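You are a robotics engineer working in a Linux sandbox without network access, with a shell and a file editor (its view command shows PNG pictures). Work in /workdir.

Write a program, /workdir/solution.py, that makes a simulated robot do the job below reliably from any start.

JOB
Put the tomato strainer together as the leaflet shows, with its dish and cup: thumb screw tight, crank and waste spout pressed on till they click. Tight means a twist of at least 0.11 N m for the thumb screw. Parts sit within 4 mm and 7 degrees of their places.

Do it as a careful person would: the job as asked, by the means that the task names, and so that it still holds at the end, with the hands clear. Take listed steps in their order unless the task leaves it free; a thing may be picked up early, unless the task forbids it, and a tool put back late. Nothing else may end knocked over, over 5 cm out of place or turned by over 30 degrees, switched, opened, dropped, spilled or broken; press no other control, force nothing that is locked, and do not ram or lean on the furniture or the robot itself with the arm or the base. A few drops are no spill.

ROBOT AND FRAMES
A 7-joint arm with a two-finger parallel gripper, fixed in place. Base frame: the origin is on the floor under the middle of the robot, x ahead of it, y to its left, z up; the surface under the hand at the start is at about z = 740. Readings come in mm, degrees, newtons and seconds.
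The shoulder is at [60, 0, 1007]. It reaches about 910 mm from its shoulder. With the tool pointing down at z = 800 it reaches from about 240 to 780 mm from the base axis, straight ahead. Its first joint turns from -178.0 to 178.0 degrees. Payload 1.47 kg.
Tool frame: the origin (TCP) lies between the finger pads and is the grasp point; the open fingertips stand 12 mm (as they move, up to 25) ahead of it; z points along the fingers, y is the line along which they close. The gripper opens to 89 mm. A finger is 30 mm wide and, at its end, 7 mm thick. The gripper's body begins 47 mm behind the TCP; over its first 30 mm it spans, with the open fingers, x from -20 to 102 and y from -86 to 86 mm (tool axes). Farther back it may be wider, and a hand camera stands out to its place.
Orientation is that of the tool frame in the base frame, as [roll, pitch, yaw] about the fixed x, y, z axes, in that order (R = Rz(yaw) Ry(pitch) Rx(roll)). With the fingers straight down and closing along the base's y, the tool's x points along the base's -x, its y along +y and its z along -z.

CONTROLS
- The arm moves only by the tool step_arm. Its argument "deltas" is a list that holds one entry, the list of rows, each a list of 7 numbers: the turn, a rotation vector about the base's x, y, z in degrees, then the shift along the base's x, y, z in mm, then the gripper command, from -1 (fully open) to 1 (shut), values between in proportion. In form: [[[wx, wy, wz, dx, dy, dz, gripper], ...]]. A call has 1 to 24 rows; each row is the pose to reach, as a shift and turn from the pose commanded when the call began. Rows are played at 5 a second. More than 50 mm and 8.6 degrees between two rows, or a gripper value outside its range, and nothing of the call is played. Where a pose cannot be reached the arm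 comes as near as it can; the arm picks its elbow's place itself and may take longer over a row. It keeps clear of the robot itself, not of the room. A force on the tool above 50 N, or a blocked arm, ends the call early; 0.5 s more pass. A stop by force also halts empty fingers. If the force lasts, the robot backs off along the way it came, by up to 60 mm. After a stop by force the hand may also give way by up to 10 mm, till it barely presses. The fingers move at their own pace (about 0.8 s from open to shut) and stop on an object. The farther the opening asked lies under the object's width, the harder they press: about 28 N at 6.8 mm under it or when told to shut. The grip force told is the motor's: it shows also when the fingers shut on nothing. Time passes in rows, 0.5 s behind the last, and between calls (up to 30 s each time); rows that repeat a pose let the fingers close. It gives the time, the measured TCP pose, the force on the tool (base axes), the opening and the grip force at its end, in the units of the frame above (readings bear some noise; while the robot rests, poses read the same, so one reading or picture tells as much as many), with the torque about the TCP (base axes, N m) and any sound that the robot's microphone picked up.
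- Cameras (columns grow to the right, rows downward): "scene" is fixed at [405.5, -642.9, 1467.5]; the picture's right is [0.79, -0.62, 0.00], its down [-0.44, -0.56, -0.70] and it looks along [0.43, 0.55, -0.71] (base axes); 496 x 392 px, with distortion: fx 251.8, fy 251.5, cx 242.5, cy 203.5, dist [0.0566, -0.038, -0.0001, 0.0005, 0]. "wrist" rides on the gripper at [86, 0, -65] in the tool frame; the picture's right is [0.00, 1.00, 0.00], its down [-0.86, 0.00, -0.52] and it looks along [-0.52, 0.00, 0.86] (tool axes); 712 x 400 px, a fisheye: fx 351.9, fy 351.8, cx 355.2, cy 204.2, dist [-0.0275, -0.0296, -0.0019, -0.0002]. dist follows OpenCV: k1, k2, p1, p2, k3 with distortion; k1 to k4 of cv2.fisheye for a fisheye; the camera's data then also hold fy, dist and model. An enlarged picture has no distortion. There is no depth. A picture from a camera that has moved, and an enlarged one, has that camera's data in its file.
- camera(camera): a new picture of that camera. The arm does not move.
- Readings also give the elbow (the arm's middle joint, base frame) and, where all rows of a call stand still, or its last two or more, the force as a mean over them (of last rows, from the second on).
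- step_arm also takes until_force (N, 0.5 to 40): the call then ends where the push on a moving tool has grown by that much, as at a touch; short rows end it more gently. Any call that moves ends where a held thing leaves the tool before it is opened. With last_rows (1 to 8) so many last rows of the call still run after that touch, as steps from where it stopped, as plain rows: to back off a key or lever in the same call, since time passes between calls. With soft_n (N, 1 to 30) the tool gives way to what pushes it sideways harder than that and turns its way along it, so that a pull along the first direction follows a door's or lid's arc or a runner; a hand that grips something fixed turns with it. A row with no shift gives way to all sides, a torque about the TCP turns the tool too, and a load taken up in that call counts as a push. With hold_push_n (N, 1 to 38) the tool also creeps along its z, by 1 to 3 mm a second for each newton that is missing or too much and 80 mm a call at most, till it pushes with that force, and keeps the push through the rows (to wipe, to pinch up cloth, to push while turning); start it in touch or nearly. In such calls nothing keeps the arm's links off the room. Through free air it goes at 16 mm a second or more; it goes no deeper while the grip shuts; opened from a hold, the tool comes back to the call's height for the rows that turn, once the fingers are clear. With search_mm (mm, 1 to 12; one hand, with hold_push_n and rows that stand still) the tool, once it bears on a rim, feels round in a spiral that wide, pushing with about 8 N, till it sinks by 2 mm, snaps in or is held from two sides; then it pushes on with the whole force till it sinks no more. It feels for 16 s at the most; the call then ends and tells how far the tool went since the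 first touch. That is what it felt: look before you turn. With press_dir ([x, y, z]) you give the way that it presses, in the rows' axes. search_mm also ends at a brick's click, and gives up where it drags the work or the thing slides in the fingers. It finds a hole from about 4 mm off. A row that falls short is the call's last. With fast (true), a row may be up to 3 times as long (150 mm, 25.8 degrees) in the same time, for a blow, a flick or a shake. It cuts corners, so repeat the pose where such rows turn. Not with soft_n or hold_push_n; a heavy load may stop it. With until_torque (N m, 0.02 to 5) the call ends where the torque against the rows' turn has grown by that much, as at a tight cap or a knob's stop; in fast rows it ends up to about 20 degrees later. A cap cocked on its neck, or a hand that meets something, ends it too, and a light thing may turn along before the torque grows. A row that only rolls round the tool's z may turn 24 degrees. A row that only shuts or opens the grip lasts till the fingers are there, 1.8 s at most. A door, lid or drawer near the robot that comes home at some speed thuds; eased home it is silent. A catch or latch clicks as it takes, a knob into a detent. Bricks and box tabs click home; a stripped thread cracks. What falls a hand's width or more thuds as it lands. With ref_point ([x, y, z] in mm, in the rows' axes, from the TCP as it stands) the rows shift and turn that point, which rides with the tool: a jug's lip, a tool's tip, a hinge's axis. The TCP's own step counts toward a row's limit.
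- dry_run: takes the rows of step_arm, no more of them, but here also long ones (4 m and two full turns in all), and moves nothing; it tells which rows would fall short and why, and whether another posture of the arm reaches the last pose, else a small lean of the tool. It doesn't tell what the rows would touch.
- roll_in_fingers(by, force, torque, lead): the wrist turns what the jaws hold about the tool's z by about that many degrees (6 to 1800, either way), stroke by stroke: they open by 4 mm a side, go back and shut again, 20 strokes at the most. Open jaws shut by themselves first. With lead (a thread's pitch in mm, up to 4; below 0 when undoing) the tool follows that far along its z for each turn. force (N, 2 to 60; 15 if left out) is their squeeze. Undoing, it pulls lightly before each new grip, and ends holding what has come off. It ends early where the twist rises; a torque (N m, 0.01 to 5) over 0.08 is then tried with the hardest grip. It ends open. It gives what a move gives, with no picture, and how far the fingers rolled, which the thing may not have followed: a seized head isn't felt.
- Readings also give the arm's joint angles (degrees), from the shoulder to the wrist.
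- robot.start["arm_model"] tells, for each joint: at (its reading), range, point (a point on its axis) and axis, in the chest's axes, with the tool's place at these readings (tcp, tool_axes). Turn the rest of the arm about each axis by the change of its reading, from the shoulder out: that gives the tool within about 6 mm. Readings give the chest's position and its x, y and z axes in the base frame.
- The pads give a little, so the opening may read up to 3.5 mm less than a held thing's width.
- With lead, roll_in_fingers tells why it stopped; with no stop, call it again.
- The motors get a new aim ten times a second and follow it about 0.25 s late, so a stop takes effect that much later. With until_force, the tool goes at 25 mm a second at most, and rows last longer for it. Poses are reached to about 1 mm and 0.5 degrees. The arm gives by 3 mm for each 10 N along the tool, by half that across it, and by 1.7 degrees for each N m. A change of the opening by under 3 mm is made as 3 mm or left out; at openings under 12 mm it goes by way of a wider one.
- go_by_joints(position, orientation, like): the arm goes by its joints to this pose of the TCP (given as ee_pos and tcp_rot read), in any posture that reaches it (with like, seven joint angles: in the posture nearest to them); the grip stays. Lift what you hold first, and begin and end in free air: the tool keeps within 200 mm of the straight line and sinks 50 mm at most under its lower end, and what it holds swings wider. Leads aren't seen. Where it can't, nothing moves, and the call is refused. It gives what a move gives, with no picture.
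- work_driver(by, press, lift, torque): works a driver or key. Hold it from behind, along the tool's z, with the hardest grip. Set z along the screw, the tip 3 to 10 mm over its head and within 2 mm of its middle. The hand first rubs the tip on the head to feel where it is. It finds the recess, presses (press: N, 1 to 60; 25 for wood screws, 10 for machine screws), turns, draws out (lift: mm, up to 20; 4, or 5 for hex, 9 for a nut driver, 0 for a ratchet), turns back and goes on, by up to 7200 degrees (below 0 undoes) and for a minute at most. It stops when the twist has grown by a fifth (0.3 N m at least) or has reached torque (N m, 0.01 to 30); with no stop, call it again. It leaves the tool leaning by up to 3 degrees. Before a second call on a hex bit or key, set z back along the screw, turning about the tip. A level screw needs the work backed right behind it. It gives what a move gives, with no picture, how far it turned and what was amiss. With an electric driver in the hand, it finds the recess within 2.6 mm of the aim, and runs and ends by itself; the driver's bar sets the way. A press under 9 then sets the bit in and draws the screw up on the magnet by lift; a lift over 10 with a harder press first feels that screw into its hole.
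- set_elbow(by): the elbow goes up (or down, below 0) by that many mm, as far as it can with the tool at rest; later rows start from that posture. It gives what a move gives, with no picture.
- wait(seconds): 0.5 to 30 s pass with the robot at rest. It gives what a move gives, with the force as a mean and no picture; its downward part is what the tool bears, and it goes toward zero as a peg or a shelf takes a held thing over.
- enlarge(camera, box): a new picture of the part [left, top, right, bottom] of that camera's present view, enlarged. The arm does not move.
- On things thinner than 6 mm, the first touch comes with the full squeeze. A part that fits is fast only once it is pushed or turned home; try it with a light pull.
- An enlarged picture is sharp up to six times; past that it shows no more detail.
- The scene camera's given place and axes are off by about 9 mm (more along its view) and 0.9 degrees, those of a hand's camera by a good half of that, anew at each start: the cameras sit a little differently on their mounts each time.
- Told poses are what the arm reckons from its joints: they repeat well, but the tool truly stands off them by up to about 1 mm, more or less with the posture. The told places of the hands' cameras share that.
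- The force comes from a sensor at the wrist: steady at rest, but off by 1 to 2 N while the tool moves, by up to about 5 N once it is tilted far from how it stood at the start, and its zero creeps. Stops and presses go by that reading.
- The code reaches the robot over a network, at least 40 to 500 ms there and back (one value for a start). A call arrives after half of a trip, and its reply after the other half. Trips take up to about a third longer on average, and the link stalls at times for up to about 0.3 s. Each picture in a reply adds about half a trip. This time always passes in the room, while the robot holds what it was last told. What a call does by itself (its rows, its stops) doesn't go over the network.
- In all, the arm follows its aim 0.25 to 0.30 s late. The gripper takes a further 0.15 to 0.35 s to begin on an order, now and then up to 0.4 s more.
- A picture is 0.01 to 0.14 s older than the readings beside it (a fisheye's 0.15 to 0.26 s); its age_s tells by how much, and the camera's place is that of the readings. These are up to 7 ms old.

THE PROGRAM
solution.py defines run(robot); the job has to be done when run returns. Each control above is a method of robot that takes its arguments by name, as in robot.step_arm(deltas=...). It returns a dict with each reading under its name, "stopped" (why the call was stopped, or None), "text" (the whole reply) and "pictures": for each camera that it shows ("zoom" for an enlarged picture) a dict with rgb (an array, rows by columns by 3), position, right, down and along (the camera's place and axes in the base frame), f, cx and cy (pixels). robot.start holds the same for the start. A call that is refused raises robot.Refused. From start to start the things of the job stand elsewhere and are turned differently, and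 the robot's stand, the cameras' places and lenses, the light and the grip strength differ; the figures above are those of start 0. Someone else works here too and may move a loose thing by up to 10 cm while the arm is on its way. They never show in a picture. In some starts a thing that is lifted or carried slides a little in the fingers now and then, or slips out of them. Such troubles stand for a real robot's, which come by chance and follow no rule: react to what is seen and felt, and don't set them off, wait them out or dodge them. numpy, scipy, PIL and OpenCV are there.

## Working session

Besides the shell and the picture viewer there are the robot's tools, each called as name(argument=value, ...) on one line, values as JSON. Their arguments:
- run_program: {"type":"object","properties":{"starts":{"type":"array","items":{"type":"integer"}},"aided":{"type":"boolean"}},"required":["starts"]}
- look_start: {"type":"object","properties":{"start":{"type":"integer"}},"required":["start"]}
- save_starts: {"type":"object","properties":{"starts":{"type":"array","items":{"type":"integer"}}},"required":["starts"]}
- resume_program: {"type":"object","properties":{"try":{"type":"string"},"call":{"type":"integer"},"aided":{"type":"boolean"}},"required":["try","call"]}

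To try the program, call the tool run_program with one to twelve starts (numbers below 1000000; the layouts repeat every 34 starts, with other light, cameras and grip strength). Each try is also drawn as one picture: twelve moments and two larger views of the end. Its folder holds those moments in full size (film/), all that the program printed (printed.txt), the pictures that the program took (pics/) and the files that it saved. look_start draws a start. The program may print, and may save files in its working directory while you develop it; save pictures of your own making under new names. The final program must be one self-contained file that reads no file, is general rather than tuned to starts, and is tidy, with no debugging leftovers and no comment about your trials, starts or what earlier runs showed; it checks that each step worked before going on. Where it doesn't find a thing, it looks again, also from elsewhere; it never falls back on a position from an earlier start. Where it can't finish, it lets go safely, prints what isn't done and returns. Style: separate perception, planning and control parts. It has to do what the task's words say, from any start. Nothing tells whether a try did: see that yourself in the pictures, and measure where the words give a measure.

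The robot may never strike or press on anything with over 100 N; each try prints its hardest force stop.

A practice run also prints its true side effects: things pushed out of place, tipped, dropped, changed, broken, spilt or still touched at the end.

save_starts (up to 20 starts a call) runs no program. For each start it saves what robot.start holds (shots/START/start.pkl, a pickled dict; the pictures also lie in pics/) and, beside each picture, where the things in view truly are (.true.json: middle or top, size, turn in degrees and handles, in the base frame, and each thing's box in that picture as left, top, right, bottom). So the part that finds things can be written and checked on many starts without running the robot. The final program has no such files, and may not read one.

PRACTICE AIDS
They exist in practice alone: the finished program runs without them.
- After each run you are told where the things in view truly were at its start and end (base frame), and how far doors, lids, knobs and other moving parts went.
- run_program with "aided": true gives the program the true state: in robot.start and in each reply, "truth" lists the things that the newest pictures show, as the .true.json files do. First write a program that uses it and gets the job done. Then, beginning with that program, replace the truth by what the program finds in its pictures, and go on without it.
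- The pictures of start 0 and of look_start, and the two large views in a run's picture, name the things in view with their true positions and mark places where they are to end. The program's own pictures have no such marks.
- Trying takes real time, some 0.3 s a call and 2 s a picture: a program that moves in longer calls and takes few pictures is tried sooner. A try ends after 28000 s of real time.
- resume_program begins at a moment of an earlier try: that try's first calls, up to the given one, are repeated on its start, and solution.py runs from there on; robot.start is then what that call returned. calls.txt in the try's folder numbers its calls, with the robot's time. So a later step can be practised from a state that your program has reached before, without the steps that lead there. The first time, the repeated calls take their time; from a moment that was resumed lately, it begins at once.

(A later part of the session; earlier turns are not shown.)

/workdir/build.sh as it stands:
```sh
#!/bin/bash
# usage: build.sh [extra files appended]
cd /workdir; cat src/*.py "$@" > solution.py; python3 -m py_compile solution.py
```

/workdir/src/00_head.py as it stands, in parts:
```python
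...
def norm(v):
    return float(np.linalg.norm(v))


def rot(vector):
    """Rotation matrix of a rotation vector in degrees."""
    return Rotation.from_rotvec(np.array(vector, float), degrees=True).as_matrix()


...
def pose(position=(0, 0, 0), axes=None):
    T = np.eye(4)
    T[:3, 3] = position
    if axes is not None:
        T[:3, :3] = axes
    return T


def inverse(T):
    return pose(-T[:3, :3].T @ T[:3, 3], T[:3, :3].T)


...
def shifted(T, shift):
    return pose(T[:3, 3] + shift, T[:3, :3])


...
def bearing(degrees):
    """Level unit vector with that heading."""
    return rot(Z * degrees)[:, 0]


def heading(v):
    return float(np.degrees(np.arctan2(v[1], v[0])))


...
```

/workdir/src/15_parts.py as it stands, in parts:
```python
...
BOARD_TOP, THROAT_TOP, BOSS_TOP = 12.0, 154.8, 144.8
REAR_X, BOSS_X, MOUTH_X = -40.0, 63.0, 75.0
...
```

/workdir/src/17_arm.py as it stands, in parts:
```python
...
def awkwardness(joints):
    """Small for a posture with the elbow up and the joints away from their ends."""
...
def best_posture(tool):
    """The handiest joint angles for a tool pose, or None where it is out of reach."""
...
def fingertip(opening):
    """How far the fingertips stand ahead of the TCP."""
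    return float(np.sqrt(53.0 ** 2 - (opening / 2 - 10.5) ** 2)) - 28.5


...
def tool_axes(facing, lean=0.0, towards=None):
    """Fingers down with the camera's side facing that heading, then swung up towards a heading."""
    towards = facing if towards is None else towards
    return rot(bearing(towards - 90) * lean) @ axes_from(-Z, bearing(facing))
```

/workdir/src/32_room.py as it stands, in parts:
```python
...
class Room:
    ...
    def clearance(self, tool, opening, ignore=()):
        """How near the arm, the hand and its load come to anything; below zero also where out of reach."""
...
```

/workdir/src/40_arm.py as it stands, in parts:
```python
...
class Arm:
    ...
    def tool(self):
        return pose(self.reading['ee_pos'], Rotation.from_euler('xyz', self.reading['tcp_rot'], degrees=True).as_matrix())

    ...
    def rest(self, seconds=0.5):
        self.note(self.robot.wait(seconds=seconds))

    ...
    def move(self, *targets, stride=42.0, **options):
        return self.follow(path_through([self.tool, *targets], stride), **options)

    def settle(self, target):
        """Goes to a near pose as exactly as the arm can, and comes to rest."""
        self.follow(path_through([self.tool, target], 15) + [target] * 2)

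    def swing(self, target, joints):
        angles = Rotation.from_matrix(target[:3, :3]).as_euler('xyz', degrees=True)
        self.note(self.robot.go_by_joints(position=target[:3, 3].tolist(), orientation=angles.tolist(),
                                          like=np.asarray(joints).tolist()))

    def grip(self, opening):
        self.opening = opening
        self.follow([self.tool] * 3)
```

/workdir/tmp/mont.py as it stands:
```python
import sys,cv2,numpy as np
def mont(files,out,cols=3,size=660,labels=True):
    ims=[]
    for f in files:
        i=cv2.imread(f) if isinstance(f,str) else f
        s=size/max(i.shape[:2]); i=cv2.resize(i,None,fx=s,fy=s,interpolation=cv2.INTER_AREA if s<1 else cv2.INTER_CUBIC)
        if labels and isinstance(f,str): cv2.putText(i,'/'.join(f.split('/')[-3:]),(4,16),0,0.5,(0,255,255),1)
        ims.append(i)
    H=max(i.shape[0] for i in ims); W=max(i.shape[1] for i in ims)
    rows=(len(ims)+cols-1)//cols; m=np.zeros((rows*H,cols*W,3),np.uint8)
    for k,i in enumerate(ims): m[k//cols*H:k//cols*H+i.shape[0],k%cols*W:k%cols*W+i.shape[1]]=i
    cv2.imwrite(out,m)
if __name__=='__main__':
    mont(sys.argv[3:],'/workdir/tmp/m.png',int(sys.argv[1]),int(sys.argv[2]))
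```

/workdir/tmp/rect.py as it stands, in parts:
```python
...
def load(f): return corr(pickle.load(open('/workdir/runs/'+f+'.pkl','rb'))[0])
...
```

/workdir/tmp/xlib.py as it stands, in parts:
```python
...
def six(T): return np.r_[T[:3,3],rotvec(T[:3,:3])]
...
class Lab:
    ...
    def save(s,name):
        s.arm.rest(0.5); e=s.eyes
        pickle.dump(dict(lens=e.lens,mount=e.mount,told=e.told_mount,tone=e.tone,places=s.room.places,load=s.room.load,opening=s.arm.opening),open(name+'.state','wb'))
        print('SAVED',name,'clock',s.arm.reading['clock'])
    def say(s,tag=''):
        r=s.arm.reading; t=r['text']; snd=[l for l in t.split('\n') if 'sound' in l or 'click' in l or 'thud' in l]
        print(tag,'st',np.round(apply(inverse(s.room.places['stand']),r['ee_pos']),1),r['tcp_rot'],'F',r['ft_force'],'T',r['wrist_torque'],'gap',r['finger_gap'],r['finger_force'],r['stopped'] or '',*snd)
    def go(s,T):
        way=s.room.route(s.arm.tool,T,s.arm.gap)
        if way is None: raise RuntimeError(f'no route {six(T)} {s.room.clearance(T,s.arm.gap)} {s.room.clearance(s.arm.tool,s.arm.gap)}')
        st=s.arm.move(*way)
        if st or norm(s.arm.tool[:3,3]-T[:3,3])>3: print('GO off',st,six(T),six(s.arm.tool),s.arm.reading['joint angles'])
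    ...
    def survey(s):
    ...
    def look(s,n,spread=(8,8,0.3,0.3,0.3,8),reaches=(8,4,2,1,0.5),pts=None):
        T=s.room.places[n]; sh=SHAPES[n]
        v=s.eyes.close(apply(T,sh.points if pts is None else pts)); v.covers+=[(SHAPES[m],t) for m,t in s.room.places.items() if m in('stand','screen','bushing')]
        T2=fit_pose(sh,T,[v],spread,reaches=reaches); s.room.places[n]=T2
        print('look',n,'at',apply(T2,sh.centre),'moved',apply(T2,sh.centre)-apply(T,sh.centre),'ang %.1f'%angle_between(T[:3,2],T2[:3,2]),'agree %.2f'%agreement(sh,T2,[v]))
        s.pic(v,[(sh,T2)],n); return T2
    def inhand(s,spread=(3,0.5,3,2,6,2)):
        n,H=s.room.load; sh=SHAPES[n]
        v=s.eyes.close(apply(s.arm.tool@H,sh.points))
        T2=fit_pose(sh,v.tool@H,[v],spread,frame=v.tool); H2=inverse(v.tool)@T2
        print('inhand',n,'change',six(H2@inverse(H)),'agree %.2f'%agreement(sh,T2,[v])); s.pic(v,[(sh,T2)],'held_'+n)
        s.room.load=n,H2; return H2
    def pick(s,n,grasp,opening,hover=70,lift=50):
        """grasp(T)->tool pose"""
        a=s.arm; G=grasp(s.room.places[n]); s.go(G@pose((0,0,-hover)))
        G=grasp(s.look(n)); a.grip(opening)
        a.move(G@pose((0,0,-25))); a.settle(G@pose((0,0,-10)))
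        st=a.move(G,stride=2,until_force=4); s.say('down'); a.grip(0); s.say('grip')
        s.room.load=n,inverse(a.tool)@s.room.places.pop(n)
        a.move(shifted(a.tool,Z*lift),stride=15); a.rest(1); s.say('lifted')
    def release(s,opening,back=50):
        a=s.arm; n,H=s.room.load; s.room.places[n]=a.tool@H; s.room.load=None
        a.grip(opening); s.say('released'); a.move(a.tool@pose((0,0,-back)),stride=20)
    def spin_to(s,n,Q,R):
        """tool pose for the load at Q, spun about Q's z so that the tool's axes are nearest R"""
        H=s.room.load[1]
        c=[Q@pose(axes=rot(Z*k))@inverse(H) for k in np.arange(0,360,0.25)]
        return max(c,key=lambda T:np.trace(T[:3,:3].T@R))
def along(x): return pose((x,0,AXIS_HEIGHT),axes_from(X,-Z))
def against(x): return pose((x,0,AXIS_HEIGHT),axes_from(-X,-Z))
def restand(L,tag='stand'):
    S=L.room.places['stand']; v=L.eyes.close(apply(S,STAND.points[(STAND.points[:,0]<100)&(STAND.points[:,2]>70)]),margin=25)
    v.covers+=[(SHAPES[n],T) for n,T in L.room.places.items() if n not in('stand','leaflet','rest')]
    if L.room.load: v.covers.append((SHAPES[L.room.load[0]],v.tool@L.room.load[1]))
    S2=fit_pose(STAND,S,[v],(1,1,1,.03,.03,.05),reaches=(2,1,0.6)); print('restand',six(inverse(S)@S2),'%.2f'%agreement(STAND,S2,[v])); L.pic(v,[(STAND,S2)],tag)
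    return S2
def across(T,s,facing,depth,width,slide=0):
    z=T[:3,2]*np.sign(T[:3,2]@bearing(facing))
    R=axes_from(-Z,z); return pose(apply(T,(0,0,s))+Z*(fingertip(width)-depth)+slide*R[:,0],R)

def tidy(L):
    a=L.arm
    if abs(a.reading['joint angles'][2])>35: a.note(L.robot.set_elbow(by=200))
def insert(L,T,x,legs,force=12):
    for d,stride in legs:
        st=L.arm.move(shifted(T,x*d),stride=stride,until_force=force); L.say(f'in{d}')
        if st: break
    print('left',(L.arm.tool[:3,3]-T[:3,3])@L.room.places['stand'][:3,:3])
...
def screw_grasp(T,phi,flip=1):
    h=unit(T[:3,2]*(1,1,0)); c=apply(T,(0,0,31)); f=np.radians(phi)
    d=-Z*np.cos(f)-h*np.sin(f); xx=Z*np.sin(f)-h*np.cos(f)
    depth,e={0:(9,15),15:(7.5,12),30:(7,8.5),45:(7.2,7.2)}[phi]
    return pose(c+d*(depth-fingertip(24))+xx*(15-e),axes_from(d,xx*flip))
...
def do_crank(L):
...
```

```bash
cd /workdir && cat tmp/xlib.py; cat tmp/x2.py; cat tmp/x6.py
```

```text
import pickle, os, time
np.set_printoptions(precision=2,suppress=True,linewidth=200)
def six(T): return np.r_[T[:3,3],rotvec(T[:3,:3])]
def overlay(v,items,name):
    im=v.rgb[:,:,::-1].copy()
    for sh,T in items:
        p,_=sh.edges(T,v.eye,7/v.scale_at(apply(T,sh.centre)))
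        for c,pl in v.covers:
            if c is not sh: p=p[~c.hides(pl,p,v.eye)]
        u=v.project(p)
        for q in u[v.holds(u)]: cv2.circle(im,(int(q[0]*16),int(q[1]*16)),12,(255,0,255),-1,cv2.LINE_AA,4)
    cv2.imwrite(name+'.png',im)
class Lab:
    def __init__(s,robot,state=None):
        s.robot=robot; s.arm=Arm(robot); s.room=Room(); s.n=0
        note=s.arm.note
        def logged(r):
            note(r)
            if len(s.arm.told)>20000: s.arm.told=s.arm.told[-5000:]
            with open('log.txt','a') as f: f.write(r['text'].replace('\n',' | ').split('| chest position')[0]+r['text'].split('chest axes')[-1][53:].replace('\n',' | ')+'\n')
            return r
        s.arm.note=logged
        if state:
            d=pickle.load(open('/workdir/runs/'+state+'.state','rb'))
            robot.start['pictures']={'wrist':d['lens']}
            s.eyes=Eyes(s.arm); s.eyes.mount,s.eyes.told_mount,s.eyes.tone=d['mount'],d['told'],d['tone']
            s.room.places,s.room.load,s.arm.opening=d['places'],d['load'],d['opening']
        else: s.eyes=Eyes(s.arm)
    def save(s,name):
        s.arm.rest(0.5); e=s.eyes
        pickle.dump(dict(lens=e.lens,mount=e.mount,told=e.told_mount,tone=e.tone,places=s.room.places,load=s.room.load,opening=s.arm.opening),open(name+'.state','wb'))
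        print('SAVED',name,'clock',s.arm.reading['clock'])
    def say(s,tag=''):
        r=s.arm.reading; t=r['text']; snd=[l for l in t.split('\n') if 'sound' in l or 'click' in l or 'thud' in l]
        print(tag,'st',np.round(apply(inverse(s.room.places['stand']),r['ee_pos']),1),r['tcp_rot'],'F',r['ft_force'],'T',r['wrist_torque'],'gap',r['finger_gap'],r['finger_force'],r['stopped'] or '',*snd)
    def go(s,T):
        way=s.room.route(s.arm.tool,T,s.arm.gap)
        if way is None: raise RuntimeError(f'no route {six(T)} {s.room.clearance(T,s.arm.gap)} {s.room.clearance(s.arm.tool,s.arm.gap)}')
        st=s.arm.move(*way)
        if st or norm(s.arm.tool[:3,3]-T[:3,3])>3: print('GO off',st,six(T),six(s.arm.tool),s.arm.reading['joint angles'])
    def aim(s,target,R,d,up=8):
        ray=R@s.eyes.mount[:3,:3]@rot(X*up)[:,2]
        return pose(target-d*ray-R@s.eyes.mount[:3,3],R)
    def pic(s,v,items,tag):
        s.n+=1; overlay(v,items,f'o{s.n:02d}_{tag}')
    def survey(s):
        e=s.eyes; views=[]
        for i,(x,y,h) in enumerate([(600,-280,-10),(550,-30,0),(640,200,5),(560,460,10)]):
            R=tool_axes(h,33); T=pose(np.array([x,y,1200])-R@e.mount[:3,3],R)
            if i==0: s.arm.swing(T,best_posture(T))
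            else: s.arm.move(T)
            views.append(e.wide())
        e.tone=table_tone([{'rgb':v.rgb} for v in views])
        for v in views: v.colours=colour_map(v,e.tone,v.covers[0][0])
        P=s.room.places
        for n in ('stand','leaflet'): P[n]=Search(n,views,P).best(usual_attitudes(n))[1]
        for n in ('rest','block','hopper','dish','cup','plunger'): P[n]=Search(n,views,P).best(usual_attitudes(n))[1]
        S=P['stand']; close=[]
        for target,R,d,whole in [((-10,0,110),tool_axes(90,10),260,0),((20,0,120),tool_axes(0,0),230,0),((90,0,30),tool_axes(0,31),400,1),((30,0,120),tool_axes(0,55),260,0),((50,0,110),tool_axes(-90,0),250,0)]:
            T=s.aim(apply(S,target),R,d); s.go(T)
            pts=STAND.points if whole else STAND.points[STAND.points[:,0]<100]
            close.append(e.close(apply(S,pts)))
        for v in close: v.covers+=[(SHAPES[n],T) for n,T in P.items() if n in ('hopper','plunger','cup','dish')]
        pickle.dump((S,e.mount,e.told_mount,P,[(dict(rgb=v.rgb,f=v.focal[0],cx=v.middle[0],cy=v.middle[1]),v.tool) for v in close]),open('cal.pkl','wb'))
        seen=[]
        for v in close:
            se=Search('stand',[v],{}); seen.append(fit_pose(STAND,se.climb(S,se.score(S))[1],[v],(6,6,6,1,1,2),reaches=(6,4,2,1)))
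        P['stand'],e.mount=fit_stand_and_mount(seen,e.mount,close)
        for v in views: v.camera=v.tool@e.mount
        for n in ('leaflet','rest','block','hopper','dish','cup','auger','screen','plunger','spout','crank','bushing','screw'):
            P[n]=Search(n,views,P).best(usual_attitudes(n),lambda p: n not in('auger','screen','spout','bushing') or abs(apply(inverse(P['rest']),p)[1])<40)[1]
        print('stand',six(P['stand']),'mount',six(inverse(e.told_mount)@e.mount),[round(float(agreement(STAND,P['stand'],[v])),2) for v in close])
    def look(s,n,spread=(8,8,0.3,0.3,0.3,8),reaches=(8,4,2,1,0.5),pts=None):
        T=s.room.places[n]; sh=SHAPES[n]
        v=s.eyes.close(apply(T,sh.points if pts is None else pts)); v.covers+=[(SHAPES[m],t) for m,t in s.room.places.items() if m in('stand','screen','bushing')]
        T2=fit_pose(sh,T,[v],spread,reaches=reaches); s.room.places[n]=T2
        print('look',n,'at',apply(T2,sh.centre),'moved',apply(T2,sh.centre)-apply(T,sh.centre),'ang %.1f'%angle_between(T[:3,2],T2[:3,2]),'agree %.2f'%agreement(sh,T2,[v]))
        s.pic(v,[(sh,T2)],n); return T2
    def inhand(s,spread=(3,0.5,3,2,6,2)):
        n,H=s.room.load; sh=SHAPES[n]
        v=s.eyes.close(apply(s.arm.tool@H,sh.points))
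        T2=fit_pose(sh,v.tool@H,[v],spread,frame=v.tool); H2=inverse(v.tool)@T2
        print('inhand',n,'change',six(H2@inverse(H)),'agree %.2f'%agreement(sh,T2,[v])); s.pic(v,[(sh,T2)],'held_'+n)
        s.room.load=n,H2; return H2
    def pick(s,n,grasp,opening,hover=70,lift=50):
        """grasp(T)->tool pose"""
        a=s.arm; G=grasp(s.room.places[n]); s.go(G@pose((0,0,-hover)))
        G=grasp(s.look(n)); a.grip(opening)
        a.move(G@pose((0,0,-25))); a.settle(G@pose((0,0,-10)))
        st=a.move(G,stride=2,until_force=4); s.say('down'); a.grip(0); s.say('grip')
        s.room.load=n,inverse(a.tool)@s.room.places.pop(n)
        a.move(shifted(a.tool,Z*lift),stride=15); a.rest(1); s.say('lifted')
    def release(s,opening,back=50):
        a=s.arm; n,H=s.room.load; s.room.places[n]=a.tool@H; s.room.load=None
        a.grip(opening); s.say('released'); a.move(a.tool@pose((0,0,-back)),stride=20)
    def spin_to(s,n,Q,R):
        """tool pose for the load at Q, spun about Q's z so that the tool's axes are nearest R"""
        H=s.room.load[1]
        c=[Q@pose(axes=rot(Z*k))@inverse(H) for k in np.arange(0,360,0.25)]
        return max(c,key=lambda T:np.trace(T[:3,:3].T@R))
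def along(x): return pose((x,0,AXIS_HEIGHT),axes_from(X,-Z))
def against(x): return pose((x,0,AXIS_HEIGHT),axes_from(-X,-Z))
def restand(L,tag='stand'):
    S=L.room.places['stand']; v=L.eyes.close(apply(S,STAND.points[(STAND.points[:,0]<100)&(STAND.points[:,2]>70)]),margin=25)
    v.covers+=[(SHAPES[n],T) for n,T in L.room.places.items() if n not in('stand','leaflet','rest')]
    if L.room.load: v.covers.append((SHAPES[L.room.load[0]],v.tool@L.room.load[1]))
    S2=fit_pose(STAND,S,[v],(1,1,1,.03,.03,.05),reaches=(2,1,0.6)); print('restand',six(inverse(S)@S2),'%.2f'%agreement(STAND,S2,[v])); L.pic(v,[(STAND,S2)],tag)
    return S2
def across(T,s,facing,depth,width,slide=0):
    z=T[:3,2]*np.sign(T[:3,2]@bearing(facing))
    R=axes_from(-Z,z); return pose(apply(T,(0,0,s))+Z*(fingertip(width)-depth)+slide*R[:,0],R)

def tidy(L):
    a=L.arm
    if abs(a.reading['joint angles'][2])>35: a.note(L.robot.set_elbow(by=200))
def insert(L,T,x,legs,force=12):
    for d,stride in legs:
        st=L.arm.move(shifted(T,x*d),stride=stride,until_force=force); L.say(f'in{d}')
        if st: break
    print('left',(L.arm.tool[:3,3]-T[:3,3])@L.room.places['stand'][:3,:3])
def do_auger(L):
    a=L.arm; P=L.room.places; S=P['stand']; x=S[:3,0]
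    A=P['auger']; L.go(L.aim(apply(A,(0,0,115)),tool_axes(0,25),260)); tidy(L)
    v=L.eyes.close(apply(A,SHAPES['auger'].points)); sh=SHAPES['auger']
    c=[fit_pose(sh,A@pose(axes=rot(Z*k)),[v],(4,4,20,1,1,30),frame=A@pose((0,0,100)),reaches=(5,3,1.5,.7)) for k in range(0,360,60)]
    P['auger']=A=max(c,key=lambda t:agreement(sh,t,[v]))
    L.pick('auger',lambda T:across(T,170,-90,12,26),46); H=L.inhand()
    T=L.spin_to('auger',S@along(-72),tool_axes(-90))
    L.go(shifted(T,x*165)); a.settle(shifted(T,x*155)); H=L.inhand(); T=L.spin_to('auger',S@along(-72),tool_axes(-90))
    insert(L,T,x,((90,5),(70,2),(8,4),(-4,1)))
    L.release(46); L.look('auger',spread=(1,3,1,1,30,1)); L.save('auger')
def do_screen(L):
    a=L.arm; P=L.room.places; S=P['stand']; x=S[:3,0]
    L.pick('screen',lambda T:across(T,62,-90,10,38),62); H=L.inhand()
    T=L.spin_to('screen',S@along(50),tool_axes(-90))
    L.go(shifted(T,Z*80+x*20)); S2=restand(L)
    T=L.spin_to('screen',S2@along(50),tool_axes(-90)); print(six(T))
    L.go(shifted(T,x*125)); a.settle(shifted(T,x*115)); H=L.inhand(); T=L.spin_to('screen',S2@along(50),tool_axes(-90)); L.say('front')
    insert(L,T,x,((60,5),(32,3),(15,1),(-5,1))); L.inhand()
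    L.release(56); L.look('screen',spread=(1,3,1,1,1,1)); L.save('screen')
def screw_grasp(T,phi,flip=1):
    h=unit(T[:3,2]*(1,1,0)); c=apply(T,(0,0,31)); f=np.radians(phi)
    d=-Z*np.cos(f)-h*np.sin(f); xx=Z*np.sin(f)-h*np.cos(f)
    depth,e={0:(9,15),15:(7.5,12),30:(7,8.5),45:(7.2,7.2)}[phi]
    return pose(c+d*(depth-fingertip(24))+xx*(15-e),axes_from(d,xx*flip))
def screw_to_boss(L,phi=30):
    a=L.arm; P=L.room.places; S=P['stand']
    print('screw dir',P['screw'][:3,2]); L.go(shifted(a.tool,Z*40)); 
    L.pick('screw',lambda T:screw_grasp(T,phi),44); H=L.inhand()
    R=tool_axes(0,90-phi); home=S@pose((BOSS_X,0,BOSS_TOP)); T=L.spin_to('screw',home,R)
    L.go(shifted(T,Z*50)); tidy(L); print(a.reading['joint angles']); a.settle(shifted(T,Z*50)); S2=restand(L); H=L.inhand(); home=S2@pose((BOSS_X,0,BOSS_TOP)); T=L.spin_to('screw',home,R)
    a.settle(shifted(T,Z*6)); L.say('above')
    insert(L,T,Z,((-18,0.8),),force=3); L.inhand()
    L.release(50,back=40); L.look('screw',spread=(1,1,4,4,4,1)); print('in stand',six(inverse(S2)@P['screw'])); L.save('screw_stood')
def tighten(L):
    a=L.arm; P=L.room.places; T=P['screw']
    G=pose(apply(T,(0,0,27))+Z*fingertip(24),tool_axes(-90)); L.go(shifted(G,Z*45)); tidy(L); T=L.look('screw',spread=(1,1,2,3,3,1))
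    S=P['stand']; c=apply(S,(BOSS_X,0,0)); G=pose((c[0],c[1],apply(T,(0,0,27))[2]+fingertip(24)),tool_axes(-90)); a.grip(40)
    a.move(shifted(G,Z*15)); a.settle(G); L.say('at screw'); L.save('at_screw')
    for k in range(4):
        r=a.note(L.robot.roll_in_fingers(by=720,force=15,torque=0.2,lead=1.0)); L.say('rolled'); print(r['clock'],[l for l in r['text'].split('\n') if not l.startswith(('clock','ee_','tcp','ft_','wrist','finger_','joint','elbow','chest'))],[k for k in r if k not in('truth',)] if k==0 else '',[t for t in r.get('truth',[]) if 'screw' in t['name']])
        if r['stopped'] or 'twist' in r['text']: break
    a.opening=a.gap; a.move(shifted(a.tool,Z*45)); L.look('screw',spread=(1,1,6,3,3,1)); print('in stand',six(inverse(S)@P['screw'])); L.save('tight')
def do_bushing(L):
    a=L.arm; P=L.room.places; S=P['stand']; x=-S[:3,0]
    a.grip(60); L.pick('bushing',lambda T:across(T,27.5,90,4.5,32),50); H=L.inhand()
    T=L.spin_to('bushing',S@against(-31),tool_axes(90))
    L.go(shifted(T,x*52+Z*45)); tidy(L); S2=restand(L); H=L.inhand(); T=L.spin_to('bushing',S2@against(-31),tool_axes(90))
    a.move(shifted(T,x*52)); a.settle(shifted(T,x*46)); L.say('front')
    insert(L,T,x,((34,1.5),(12,3),(-5,1)),force=8); L.inhand()
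    L.release(46); L.look('bushing',spread=(1,3,1,1,1,1)); print('in stand',six(inverse(S2)@P['bushing'])); L.save('bushing')
def do_crank(L):
    a=L.arm; P=L.room.places; S=P['stand']; x=-S[:3,0]
    def g(T): return pose(apply(T,(31,0,21.5))+Z*(fingertip(6)-8),axes_from(-Z,T[:3,0]))
    L.pick('crank',g,24); H=L.inhand()
    T=L.spin_to('crank',S@against(-54),tool_axes(0))
    L.go(shifted(T,x*32+Z*45)); tidy(L); S2=restand(L); H=L.inhand(); T=L.spin_to('crank',S2@against(-54),tool_axes(0))
    a.move(shifted(T,x*30)); a.settle(shifted(T,x*24)); L.say('front'); L.save('crank_front')
    for d in (14,8,4,2,0,-2,-4,-6,-8):
        a.told=''; st=a.move(shifted(T,x*d),stride=1,until_force=15); L.say(f'in{d}')
        if 'click' in a.told or norm(a.force)>30: break
    print('left',(L.arm.tool[:3,3]-T[:3,3])@S[:3,:3])
def run(robot):
    L=Lab(robot); a=L.arm; P=L.room.places
    L.survey(); L.save('survey'); S=P['stand']
    def dish(T):
        c=[T@pose(axes=rot(Z*k))@pose((0,52,30+fingertip(4)-12),axes_from(-Z,X)) for k in (0,180)]
        c+=[t@pose(axes=rot(Z*180)) for t in c]
        return max(c,key=lambda t:t[:3,0]@bearing(-60)+t[0,3]*-0.001)
    L.pick('dish',dish,26)
    H=L.inhand()
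    c=[S@pose((124,0,12),rot(Z*k))@inverse(H) for k in (0,180)]; T=max(c,key=lambda t:t[:3,0]@S[:3,0])
    L.go(shifted(T,Z*50+S[:3,0]*15)); a.move(shifted(T,Z*20)); a.settle(shifted(T,Z*10)); L.say('above')
    a.move(shifted(T,-Z*3),stride=1.5,until_force=3); L.say('set'); print(a.tool[:3,3]-T[:3,3])
    L.release(24); L.look('dish')
    def cup(T): return pose(apply(T,(0,0,30+fingertip(56))),tool_axes(-90))
    L.pick('cup',cup,76); H=L.inhand()
    T=L.spin_to('cup',S@pose((212,0,12)),tool_axes(-90))
    L.go(shifted(T,Z*60)); a.move(shifted(T,Z*25)); a.settle(shifted(T,Z*15)); L.say('above')
    a.move(shifted(T,-Z*3),stride=1.5,until_force=3); L.say('set'); print(a.tool[:3,3]-T[:3,3])
    L.release(72); L.look('cup'); L.save('cup'); print(a.reading['joint angles'],best_posture(a.tool))
def run(robot):
    L=Lab(robot); L.survey(); do_auger(L); do_screen(L); screw_to_boss(L); tighten(L); do_bushing(L); do_crank(L)
```

View /workdir/start0/pics/000_scene.png

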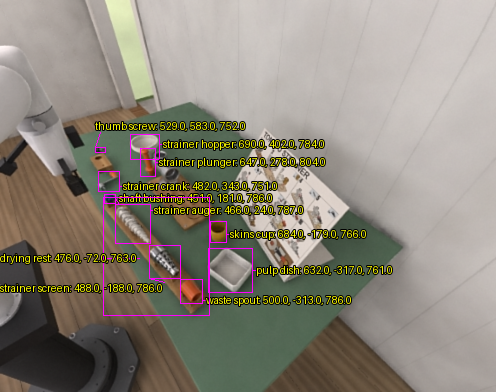

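```bash
cd /workdir && ls runs/017_start4 runs/017_start4/film; cat runs/017_start4/printed.txt | tail -30; tail -22 runs/017_start4/calls.txt; cat tmp/dev.py; ls shots | head -30; ls shots/4
```

```text
runs/017_start4:
auger.state
cal.pkl
calls.txt
film
film.png
log.txt
o01_auger.png
o02_held_auger.png
o03_held_auger.png
o04_auger.png
o05_screen.png
o06_held_screen.png
o07_stand.png
o08_held_screen.png
o09_held_screen.png
o10_screen.png
o11_screw.png
o12_held_screw.png
pics
printed.txt
screen.state
solution.py

runs/017_start4/film:
00_0s.png
01_11s.png
02_29s.png
03_53s.png
04_66s.png
05_78s.png
06_91s.png
07_102s.png
08_116s.png
09_142s.png
10_160s.png
11_171s.png
in60 st [172.3   0.5 118.6] [179.7, 0.1, -90.2] F [-0.4, -0.1, -1.1] T [-0.01, -0.05, 0.01] gap 38.1 26.4 
in32 st [143.8  -0.5 118.5] [-179.8, 0.1, -90.3] F [0.0, 0.1, -0.8] T [-0.03, 0.01, 0.01] gap 38.1 25.9 
in15 st [127.3   0.4 118.7] [-179.8, 0.2, -90.2] F [-1.2, 0.0, 0.0] T [0.0, -0.04, 0.04] gap 38.1 25.3 
in-5 st [112.1   0.1 118.4] [179.8, 0.0, -90.3] F [-0.2, -6.1, 0.4] T [-0.08, 0.0, 0.14] gap 38.1 25.4 
left [ 0.06 -0.03 -0.04]
inhand screen change [-0.06  0.    0.55 -0.02  0.06 -0.07] agree 0.82
released st [112.1  -0.  118.3] [179.8, 0.0, -90.3] F [0.1, 0.2, 0.3] T [-0.03, 0.02, 0.0] gap 56.1 0.1 
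look screen at [620.28 113.36 843.8 ] moved [-0.01 -0.78 -0.53] ang 2.3 agree 0.85
SAVED screen clock 149.9
screw dir [-0.96 -0.3   0.  ]
look screw at [583.74 384.9  752.49] moved [-1.34 -0.9   0.49] ang 4.7 agree 0.92
down st [-162.3  -51.4   31.3] [180.0, -30.0, 12.5] F [-1.5, -0.4, -0.5] T [0.03, -0.21, 0.01] gap 44.1 0.0 
grip st [-162.3  -51.5   31.4] [180.0, -30.0, 12.5] F [-1.5, -0.3, -0.1] T [0.01, -0.19, 0.01] gap 24.9 26.2 
lifted st [-162.2  -51.3   80.6] [180.0, -30.0, 12.5] F [-1.1, -0.1, -0.3] T [-0.01, -0.14, 0.0] gap 24.9 25.5 
inhand screw change [ 0.3   0.04 -0.44 -0.35  0.83  0.23] agree 0.87
Traceback (most recent call last):
  File "solution.py", line 1176, in run
    L=Lab(robot); L.survey(); do_auger(L); do_screen(L); screw_to_boss(L); tighten(L); do_bushing(L); do_crank(L)
                                                         ~~~~~~~~~~~~~^^^
  File "solution.py", line 1143, in screw_to_boss
    L.go(shifted(T,Z*50)); tidy(L); print(a.reading['joint angles']); a.settle(shifted(T,Z*50)); S2=restand(L); H=L.inhand(); home=S2@pose((BOSS_X,0,BOSS_TOP)); T=L.spin_to('screw',home,R)
    ~~~~^^^^^^^^^^^^^^^^^
  File "solution.py", line 1030, in go
    if way is None: raise RuntimeError(f'no route {six(T)} {s.room.clearance(T,s.arm.gap)} {s.room.clearance(s.arm.tool,s.arm.gap)}')
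                    ^^^^^^^^^^^^^^^^^^^^^^^^^^^^^^^^^^^^^^^^^^^^^^^^^^^^^^^^^^^^^^^^^^^^^^^^^^^^^^^^^^^^^^^^^^^^^^^^^^^^^^^^^^^^^^^^^
RuntimeError: no route [ 638.68  155.85  969.29 -154.91    0.8    90.33] -40.0 40.0
78 136.9 s step_arm
79 141.9 s step_arm
80 143.1 s wait
81 143.3 s enlarge
82 145.8 s step_arm
83 147.1 s step_arm
84 148.3 s wait
85 148.5 s enlarge
86 149.9 s wait
87 150.9 s step_arm
88 156.0 s step_arm
89 157.2 s wait
90 157.4 s enlarge
91 159.6 s step_arm
92 160.8 s step_arm
93 162.4 s step_arm
94 164.1 s step_arm
95 165.9 s step_arm
96 167.4 s step_arm
97 169.1 s wait
98 170.3 s wait
99 170.5 s enlarge
import glob,pickle,sys,time,os,json
sys.path.insert(0,'/workdir/tmp')
from mont import mont
for f in sorted(glob.glob('/workdir/src/*.py')): exec(compile(open(f).read(),f,'exec'))
np.set_printoptions(precision=2,suppress=True,linewidth=200)
def loadv(f,mount=np.eye(4)): return View(pickle.load(open('/workdir/runs/'+f+'.pkl','rb'))[0],mount)
def overlay(v,items,crop=True,size=640):
    im=v.rgb[:,:,::-1].copy(); allp=[]
    for sh,T in items:
        p,_=sh.edges(T,v.eye,4/v.scale_at(apply(T,sh.centre))); 
        for c,pl in v.covers:
            if c is not sh: p=p[~c.hides(pl,p,v.eye)]
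        u=v.project(p); allp.append(u[v.holds(u)])
    u=np.vstack(allp)
    if not len(u): return im
    lo=np.maximum(u.min(0)-25,0).astype(int); hi=np.minimum(u.max(0)+25,v.size).astype(int)
    if not crop: lo=np.zeros(2,int); hi=v.size
    s=size/max(hi-lo); im=cv2.resize(im[lo[1]:hi[1],lo[0]:hi[0]],None,fx=s,fy=s,interpolation=cv2.INTER_CUBIC)
    for q in (u-lo+0.5)*s-0.5: cv2.circle(im,(int(q[0]*16),int(q[1]*16)),10,(255,0,255),-1,cv2.LINE_AA,4)
    return im
def six(T): return np.r_[T[:3,3],rotvec(T[:3,:3])]
0
1
10
11
12
13
14
15
16
17
18
19
2
3
4
5
6
7
8
9
pics
start.pkl
```

```bash
cd /workdir && cat > tmp/x7.py <<'EOF'
import traceback
def screw_to_boss(L):
    a=L.arm; P=L.room.places; S=P['stand']
    print('screw dir',P['screw'][:3,2]); L.go(shifted(a.tool,Z*40))
    home=S@pose((BOSS_X,0,BOSS_TOP)); opts=[]
    for phi in (0,15,30,45):
        for flip in (1,-1):
            G=screw_grasp(P['screw'],phi,flip); j=best_posture(G)
            if j is None or best_posture(G@pose((0,0,-70))) is None or L.room.clearance(G,44,('screw',))<1: continue
            H=inverse(G)@P['screw']
            for k in range(0,360,15):
                T=home@pose(axes=rot(Z*k))@inverse(H); j2=best_posture(T)
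                if j2 is None: continue
                c=L.room.clearance(shifted(T,-Z*12),44,('screw',))
                if c>2: opts.append((float(awkwardness(j)[0]+awkwardness(j2)[0])-phi*0.5,phi,flip,k,c,T))
    opts.sort(key=lambda o:o[0]); print([o[:5] for o in opts[:6]])
    _,phi,flip,k,c,T=opts[0]; R=T[:3,:3]
    L.pick('screw',lambda T:screw_grasp(T,phi,flip),44); H=L.inhand()
    T=L.spin_to('screw',home,R)
    L.go(shifted(a.tool,Z*150)); a.swing(shifted(T,Z*90),best_posture(shifted(T,Z*90))); print(a.reading['joint angles']); a.settle(shifted(T,Z*40)); S2=restand(L); H=L.inhand(); home=S2@pose((BOSS_X,0,BOSS_TOP)); T=L.spin_to('screw',home,R)
    a.settle(shifted(T,Z*6)); L.say('above')
    insert(L,T,Z,((-18,0.8),),force=3); L.inhand()
    L.release(50,back=40); L.look('screw',spread=(1,1,4,4,4,1)); print('in stand',six(inverse(S2)@P['screw'])); a.move(shifted(a.tool,Z*80)); L.save('screw_stood')
def do_spout(L):
    a=L.arm; P=L.room.places; S=P['stand']; x=S[:3,0]
    a.grip(70); L.pick('spout',lambda T:across(T,27,-90,8,36),56); H=L.inhand()
    T=L.spin_to('spout',S@along(148),tool_axes(-90))
    L.go(shifted(T,x*35+Z*35)); tidy(L); H=L.inhand(); Q=L.look('screen',spread=(1,1,1,1,1,1)); print('screen in stand',six(inverse(S@along(50))@Q)); T=L.spin_to('spout',Q@pose((0,0,98)),tool_axes(-90))
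    a.move(shifted(T,x*30)); a.settle(shifted(T,x*20)); L.say('front'); L.save('spout_front')
    for d in (8,4,2,0,-2,-4,-6,-8,-10,-12):
        a.told=''; st=a.move(shifted(T,x*d),stride=1,until_force=30); L.say(f'in{d}')
        if 'click' in a.told or norm(a.force)>30: break
    print('left',(L.arm.tool[:3,3]-T[:3,3])@S[:3,:3]); L.inhand()
    L.release(54); L.look('spout',spread=(1,3,1,1,1,1)); print('in stand',six(inverse(S)@P['spout'])); L.save('spout')
def do_hopper(L):
    a=L.arm; P=L.room.places; S=P['stand']
    def g(T):
        out=heading(T[:3,3]); return pose(T[:3,3]+bearing(out-90)*56+Z*(73+fingertip(5)),tool_axes(out))
    L.pick('hopper',g,26,lift=110); H=L.inhand()
    T=L.spin_to('hopper',S@pose((0,0,139.8)),tool_axes(15))
    L.go(shifted(T,Z*45)); tidy(L); H=L.inhand(); T=L.spin_to('hopper',S@pose((0,0,139.8)),tool_axes(15))
    a.settle(shifted(T,Z*22)); insert(L,T,Z,((8,1),(-4,1)),force=8); L.inhand()
    L.release(24); L.look('hopper',spread=(1,1,3,1,1,1)); print('in stand',six(inverse(S)@P['hopper'])); L.save('hopper')
def do_plunger(L):
    a=L.arm; P=L.room.places; S=P['stand']
    def g(T): return pose(T[:3,3]+Z*(110+fingertip(32)),tool_axes(heading(T[:3,3])))
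    L.pick('plunger',g,56,lift=110); H=L.inhand()
    T=L.spin_to('plunger',S@pose((0,0,138.8)),tool_axes(15))
    L.go(shifted(T,Z*110)); tidy(L); H=L.inhand(); T=L.spin_to('plunger',S@pose((0,0,138.8)),tool_axes(15))
    a.move(shifted(T,Z*45)); a.settle(shifted(T,Z*36)); insert(L,T,Z,((20,1.5),(6,3),(-5,1)),force=5); L.inhand()
    L.release(54); L.look('plunger',spread=(1,1,3,1,1,1)); print('in stand',six(inverse(S)@P['plunger'])); L.save('plunger')
def finish_crank(L):
    do_crank(L); a=L.arm; L.inhand(); L.release(24); a.rest(2); S=L.room.places['stand']
    L.look('crank',spread=(1,3,1,1,30,1)); print('in stand',six(inverse(S@against(-54))@L.room.places['crank'])); L.save('crank')
def run(robot):
    L=Lab(robot); L.survey()
    for f in (do_auger,do_screen,screw_to_boss,tighten,do_bushing,finish_crank,do_spout,do_hopper,do_plunger):
        try: f(L)
        except Exception:
            traceback.print_exc(limit=-2); print('FAILED',f.__name__)
            if L.room.load: return
EOF
./build.sh tmp/xlib.py tmp/x7.py; python3 - <<'EOF'
import json,glob
for s in range(20):
    t=json.load(open(glob.glob(f'/workdir/shots/{s}/pics/*scene.true.json')[0]))
    if s==0: print(t if isinstance(t,dict) else t[:3])
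    things=t['things'] if isinstance(t,dict) and 'things' in t else t
    print(s,' | '.join(f"{x['name'].split()[-1][:6]} {[round(v) for v in x.get('middle',x.get('top'))[:2]]} {round(x.get('turn',0))}" for x in things if any(k in x['name'] for k in('screw','hopper','plunger','crank','block'))))
EOF
```

```text
{'time_s': 0.0, 'things': [{'name': 'pulp dish', 'centre': [632.0, -317.0, 761.0], 'size': [90.0, 108.0, 42.0], 'yaw': -166.0, 'tilt': 0, 'foot_top_z': [740.0, 782.0], 'box': [208, 248, 252, 292]}, {'name': 'skins cup', 'centre': [684.0, -179.0, 766.0], 'size': [56.0, 55.0, 52.0], 'yaw': 142.0, 'tilt': 0, 'foot_top_z': [740.0, 792.0], 'box': [210, 221, 226, 242]}, {'name': 'strainer auger', 'centre': [466.0, 24.0, 787.0], 'size': [38.0, 38.0, 227.0], 'yaw': -84.0, 'tilt': 90, 'foot_top_z': [768.0, 806.0], 'box': [115, 204, 150, 243]}, {'name': 'strainer screen', 'centre': [488.0, -188.0, 786.0], 'size': [50.0, 50.0, 110.0], 'yaw': -84.0, 'tilt': 90, 'foot_top_z': [761.0, 811.0], 'box': [149, 245, 180, 278]}, {'name': 'shaft bushing', 'centre': [451.0, 181.0, 786.0], 'size': [32.0, 32.0, 21.0], 'yaw': -84.0, 'tilt': 90, 'foot_top_z': [770.0, 802.0], 'box': [104, 194, 115, 203]}, {'name': 'strainer hopper', 'centre': [690.0, 402.0, 784.0], 'size': [117.0, 117.0, 88.0], 'yaw': 4.0, 'tilt': 0, 'foot_top_z': [740.0, 828.0], 'box': [130, 134, 159, 159]}, {'name': 'strainer plunger', 'centre': [647.0, 278.0, 804.0], 'size': [39.0, 39.0, 129.0], 'yaw': 173.0, 'tilt': 0, 'foot_top_z': [740.0, 869.0], 'box': [140, 148, 155, 176]}, {'name': 'thumb screw', 'centre': [529.0, 583.0, 752.0], 'size': [25.0, 25.0, 38.0], 'yaw': -28.0, 'tilt': 90, 'foot_top_z': [740.0, 765.0], 'box': [95, 147, 105, 152]}, {'name': 'strainer crank', 'centre': [482.0, 343.0, 751.0], 'size': [90.0,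 22.0, 72.0], 'yaw': -173.0, 'tilt': 90, 'foot_top_z': [740.0, 762.0], 'box': [98, 171, 119, 191]}, {'name': 'waste spout', 'centre': [500.0, -313.0, 786.0], 'size': [36.0, 36.0, 50.0], 'yaw': -111.0, 'tilt': 90, 'foot_top_z': [768.0, 804.0], 'box': [180, 279, 202, 303]}, {'name': 'drying rest', 'centre': [476.0, -72.0, 763.0], 'size': [555.0, 64.0, 46.0], 'yaw': -84.0, 'tilt': 0, 'foot_top_z': [740.0, 786.0], 'box': [103, 197, 209, 315]}]}Traceback (most recent call last):
  File "<stdin>", line 6, in <module>
  File "<stdin>", line 6, in <genexpr>
TypeError: 'NoneType' object is not subscriptable
```

```bash
cd /workdir && python3 - <<'EOF'
import json,glob
for s in range(20):
    things={}
    for f in glob.glob(f'/workdir/shots/{s}/pics/*.true.json'):
        for x in json.load(open(f))['things']: things[x['name']]=x
    print(s,' | '.join(f"{x['name'].split()[-1][:4]} {[round(v) for v in x['centre'][:2]]} {round(x['yaw'])}" for n,x in sorted(things.items()) if any(k in x['name'] for k in('screw','hopper','plunger','crank','block','dish','cup','rest'))))
EOF
```

```text
0 rest [476, -72] -84 | dish [632, -317] -166 | cup [684, -179] 142 | cran [482, 343] -173 | hopp [690, 402] 4 | plun [647, 278] 173 | scre [529, 583] -28
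1 rest [466, -55] -91 | dish [576, -297] 93 | cup [706, -237] 78 | cran [487, 284] -175 | hopp [847, 288] -150 | plun [650, 327] -28 | scre [530, 590] 23
2 rest [471, 42] -92 | dish [599, -318] 87 | cup [457, -328] -38 | cran [555, 432] 179 | hopp [739, 200] 38 | plun [754, 434] -58 | scre [687, 327] -67
3 dish [537, -316] -171 | cup [656, 27] -140 | cran [478, 346] -165 | hopp [715, 408] -155 | plun [574, 368] -11 | scre [534, 543] -147
4 rest [456, -34] -89 | dish [590, -169] 41 | cup [770, 188] -144 | cran [463, 337] 166 | hopp [752, 476] -121 | plun [451, 639] -140 | scre [583, 385] 13
5 rest [475, 64] -91 | dish [709, -252] -30 | cup [624, -59] 152 | cran [424, 422] 161 | hopp [761, 419] 100 | plun [516, 456] 168 | scre [628, 539] 173
6 bloc [450, 422] -90 | dish [575, -250] -116 | cup [597, -386] 85 | cran [561, 295] 173 | hopp [720, 319] 116 | plun [459, 578] 50 | scre [531, 188] 20
7 rest [481, -97] -89 | bloc [500, 422] -90 | dish [647, -261] -136 | cup [527, -444] 66 | cran [489, 292] 161 | hopp [764, 126] 18 | plun [666, 270] -69 | scre [646, 412] -148
8 dish [654, -94] 39 | cup [727, 122] -71 | cran [466, 425] 170 | hopp [762, 413] 93 | plun [642, 470] 180 | scre [562, 648] 144
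9 rest [380, -48] -94 | dish [570, -246] -171 | cup [566, -94] 97 | cran [508, 359] 149 | hopp [673, 246] 113 | plun [525, 551] -85 | scre [551, 451] -69
10 dish [485, -432] 163 | cup [507, -213] 166 | cran [393, 298] -159 | hopp [694, 387] -4 | plun [569, 303] 5 | scre [498, 562] 89
11 rest [472, -121] -93 | dish [639, -362] 97 | cup [565, -114] 10 | cran [522, 237] -174 | hopp [805, 356] -56 | plun [559, 488] -126 | scre [842, 141] 80
12 dish [631, -186] -17 | cup [547, -353] -162 | cran [419, 379] 166 | hopp [658, 208] 99 | plun [624, 418] -100 | scre [419, 664] -164
13 dish [609, -225] -85 | cup [672, -110] -4 | cran [451, 476] -159 | hopp [628, 544] -115 | plun [405, 641] -92 | scre [400, 743] -55
14 bloc [400, 372] -90 | dish [644, -404] -7 | cup [585, -266] 97 | cran [400, 194] -163 | hopp [681, 171] 97 | plun [708, 294] -152 | scre [503, 205] 72
15 dish [611, -227] 132 | cup [550, -97] 114 | cran [510, 336] -173 | hopp [660, 361] -2 | plun [434, 576] 121 | scre [495, 496] 171
16 bloc [400, 472] -90 | dish [616, -338] 175 | cup [508, -298] 35 | cran [384, 288] 169 | hopp [658, 279] -48 | plun [524, 314] 25 | scre [492, 399] -29
17 dish [621, -132] -9 | cup [683, -322] -80 | cran [512, 313] 172 | hopp [814, 411] 72 | plun [464, 423] -141 | scre [644, 339] 149
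18 rest [392, -7] -97 | dish [556, -249] 171 | cup [568, -47] 118 | cran [509, 454] -156 | hopp [637, 643] 142 | plun [740, 406] -105 | scre [516, 366] 0
19 bloc [400, 522] -90 | dish [635, -181] 25 | cup [675, 191] -88 | cran [386, 340] 167 | hopp [705, 535] -105 | plun [544, 617] 33 | scre [499, 427] -177
```

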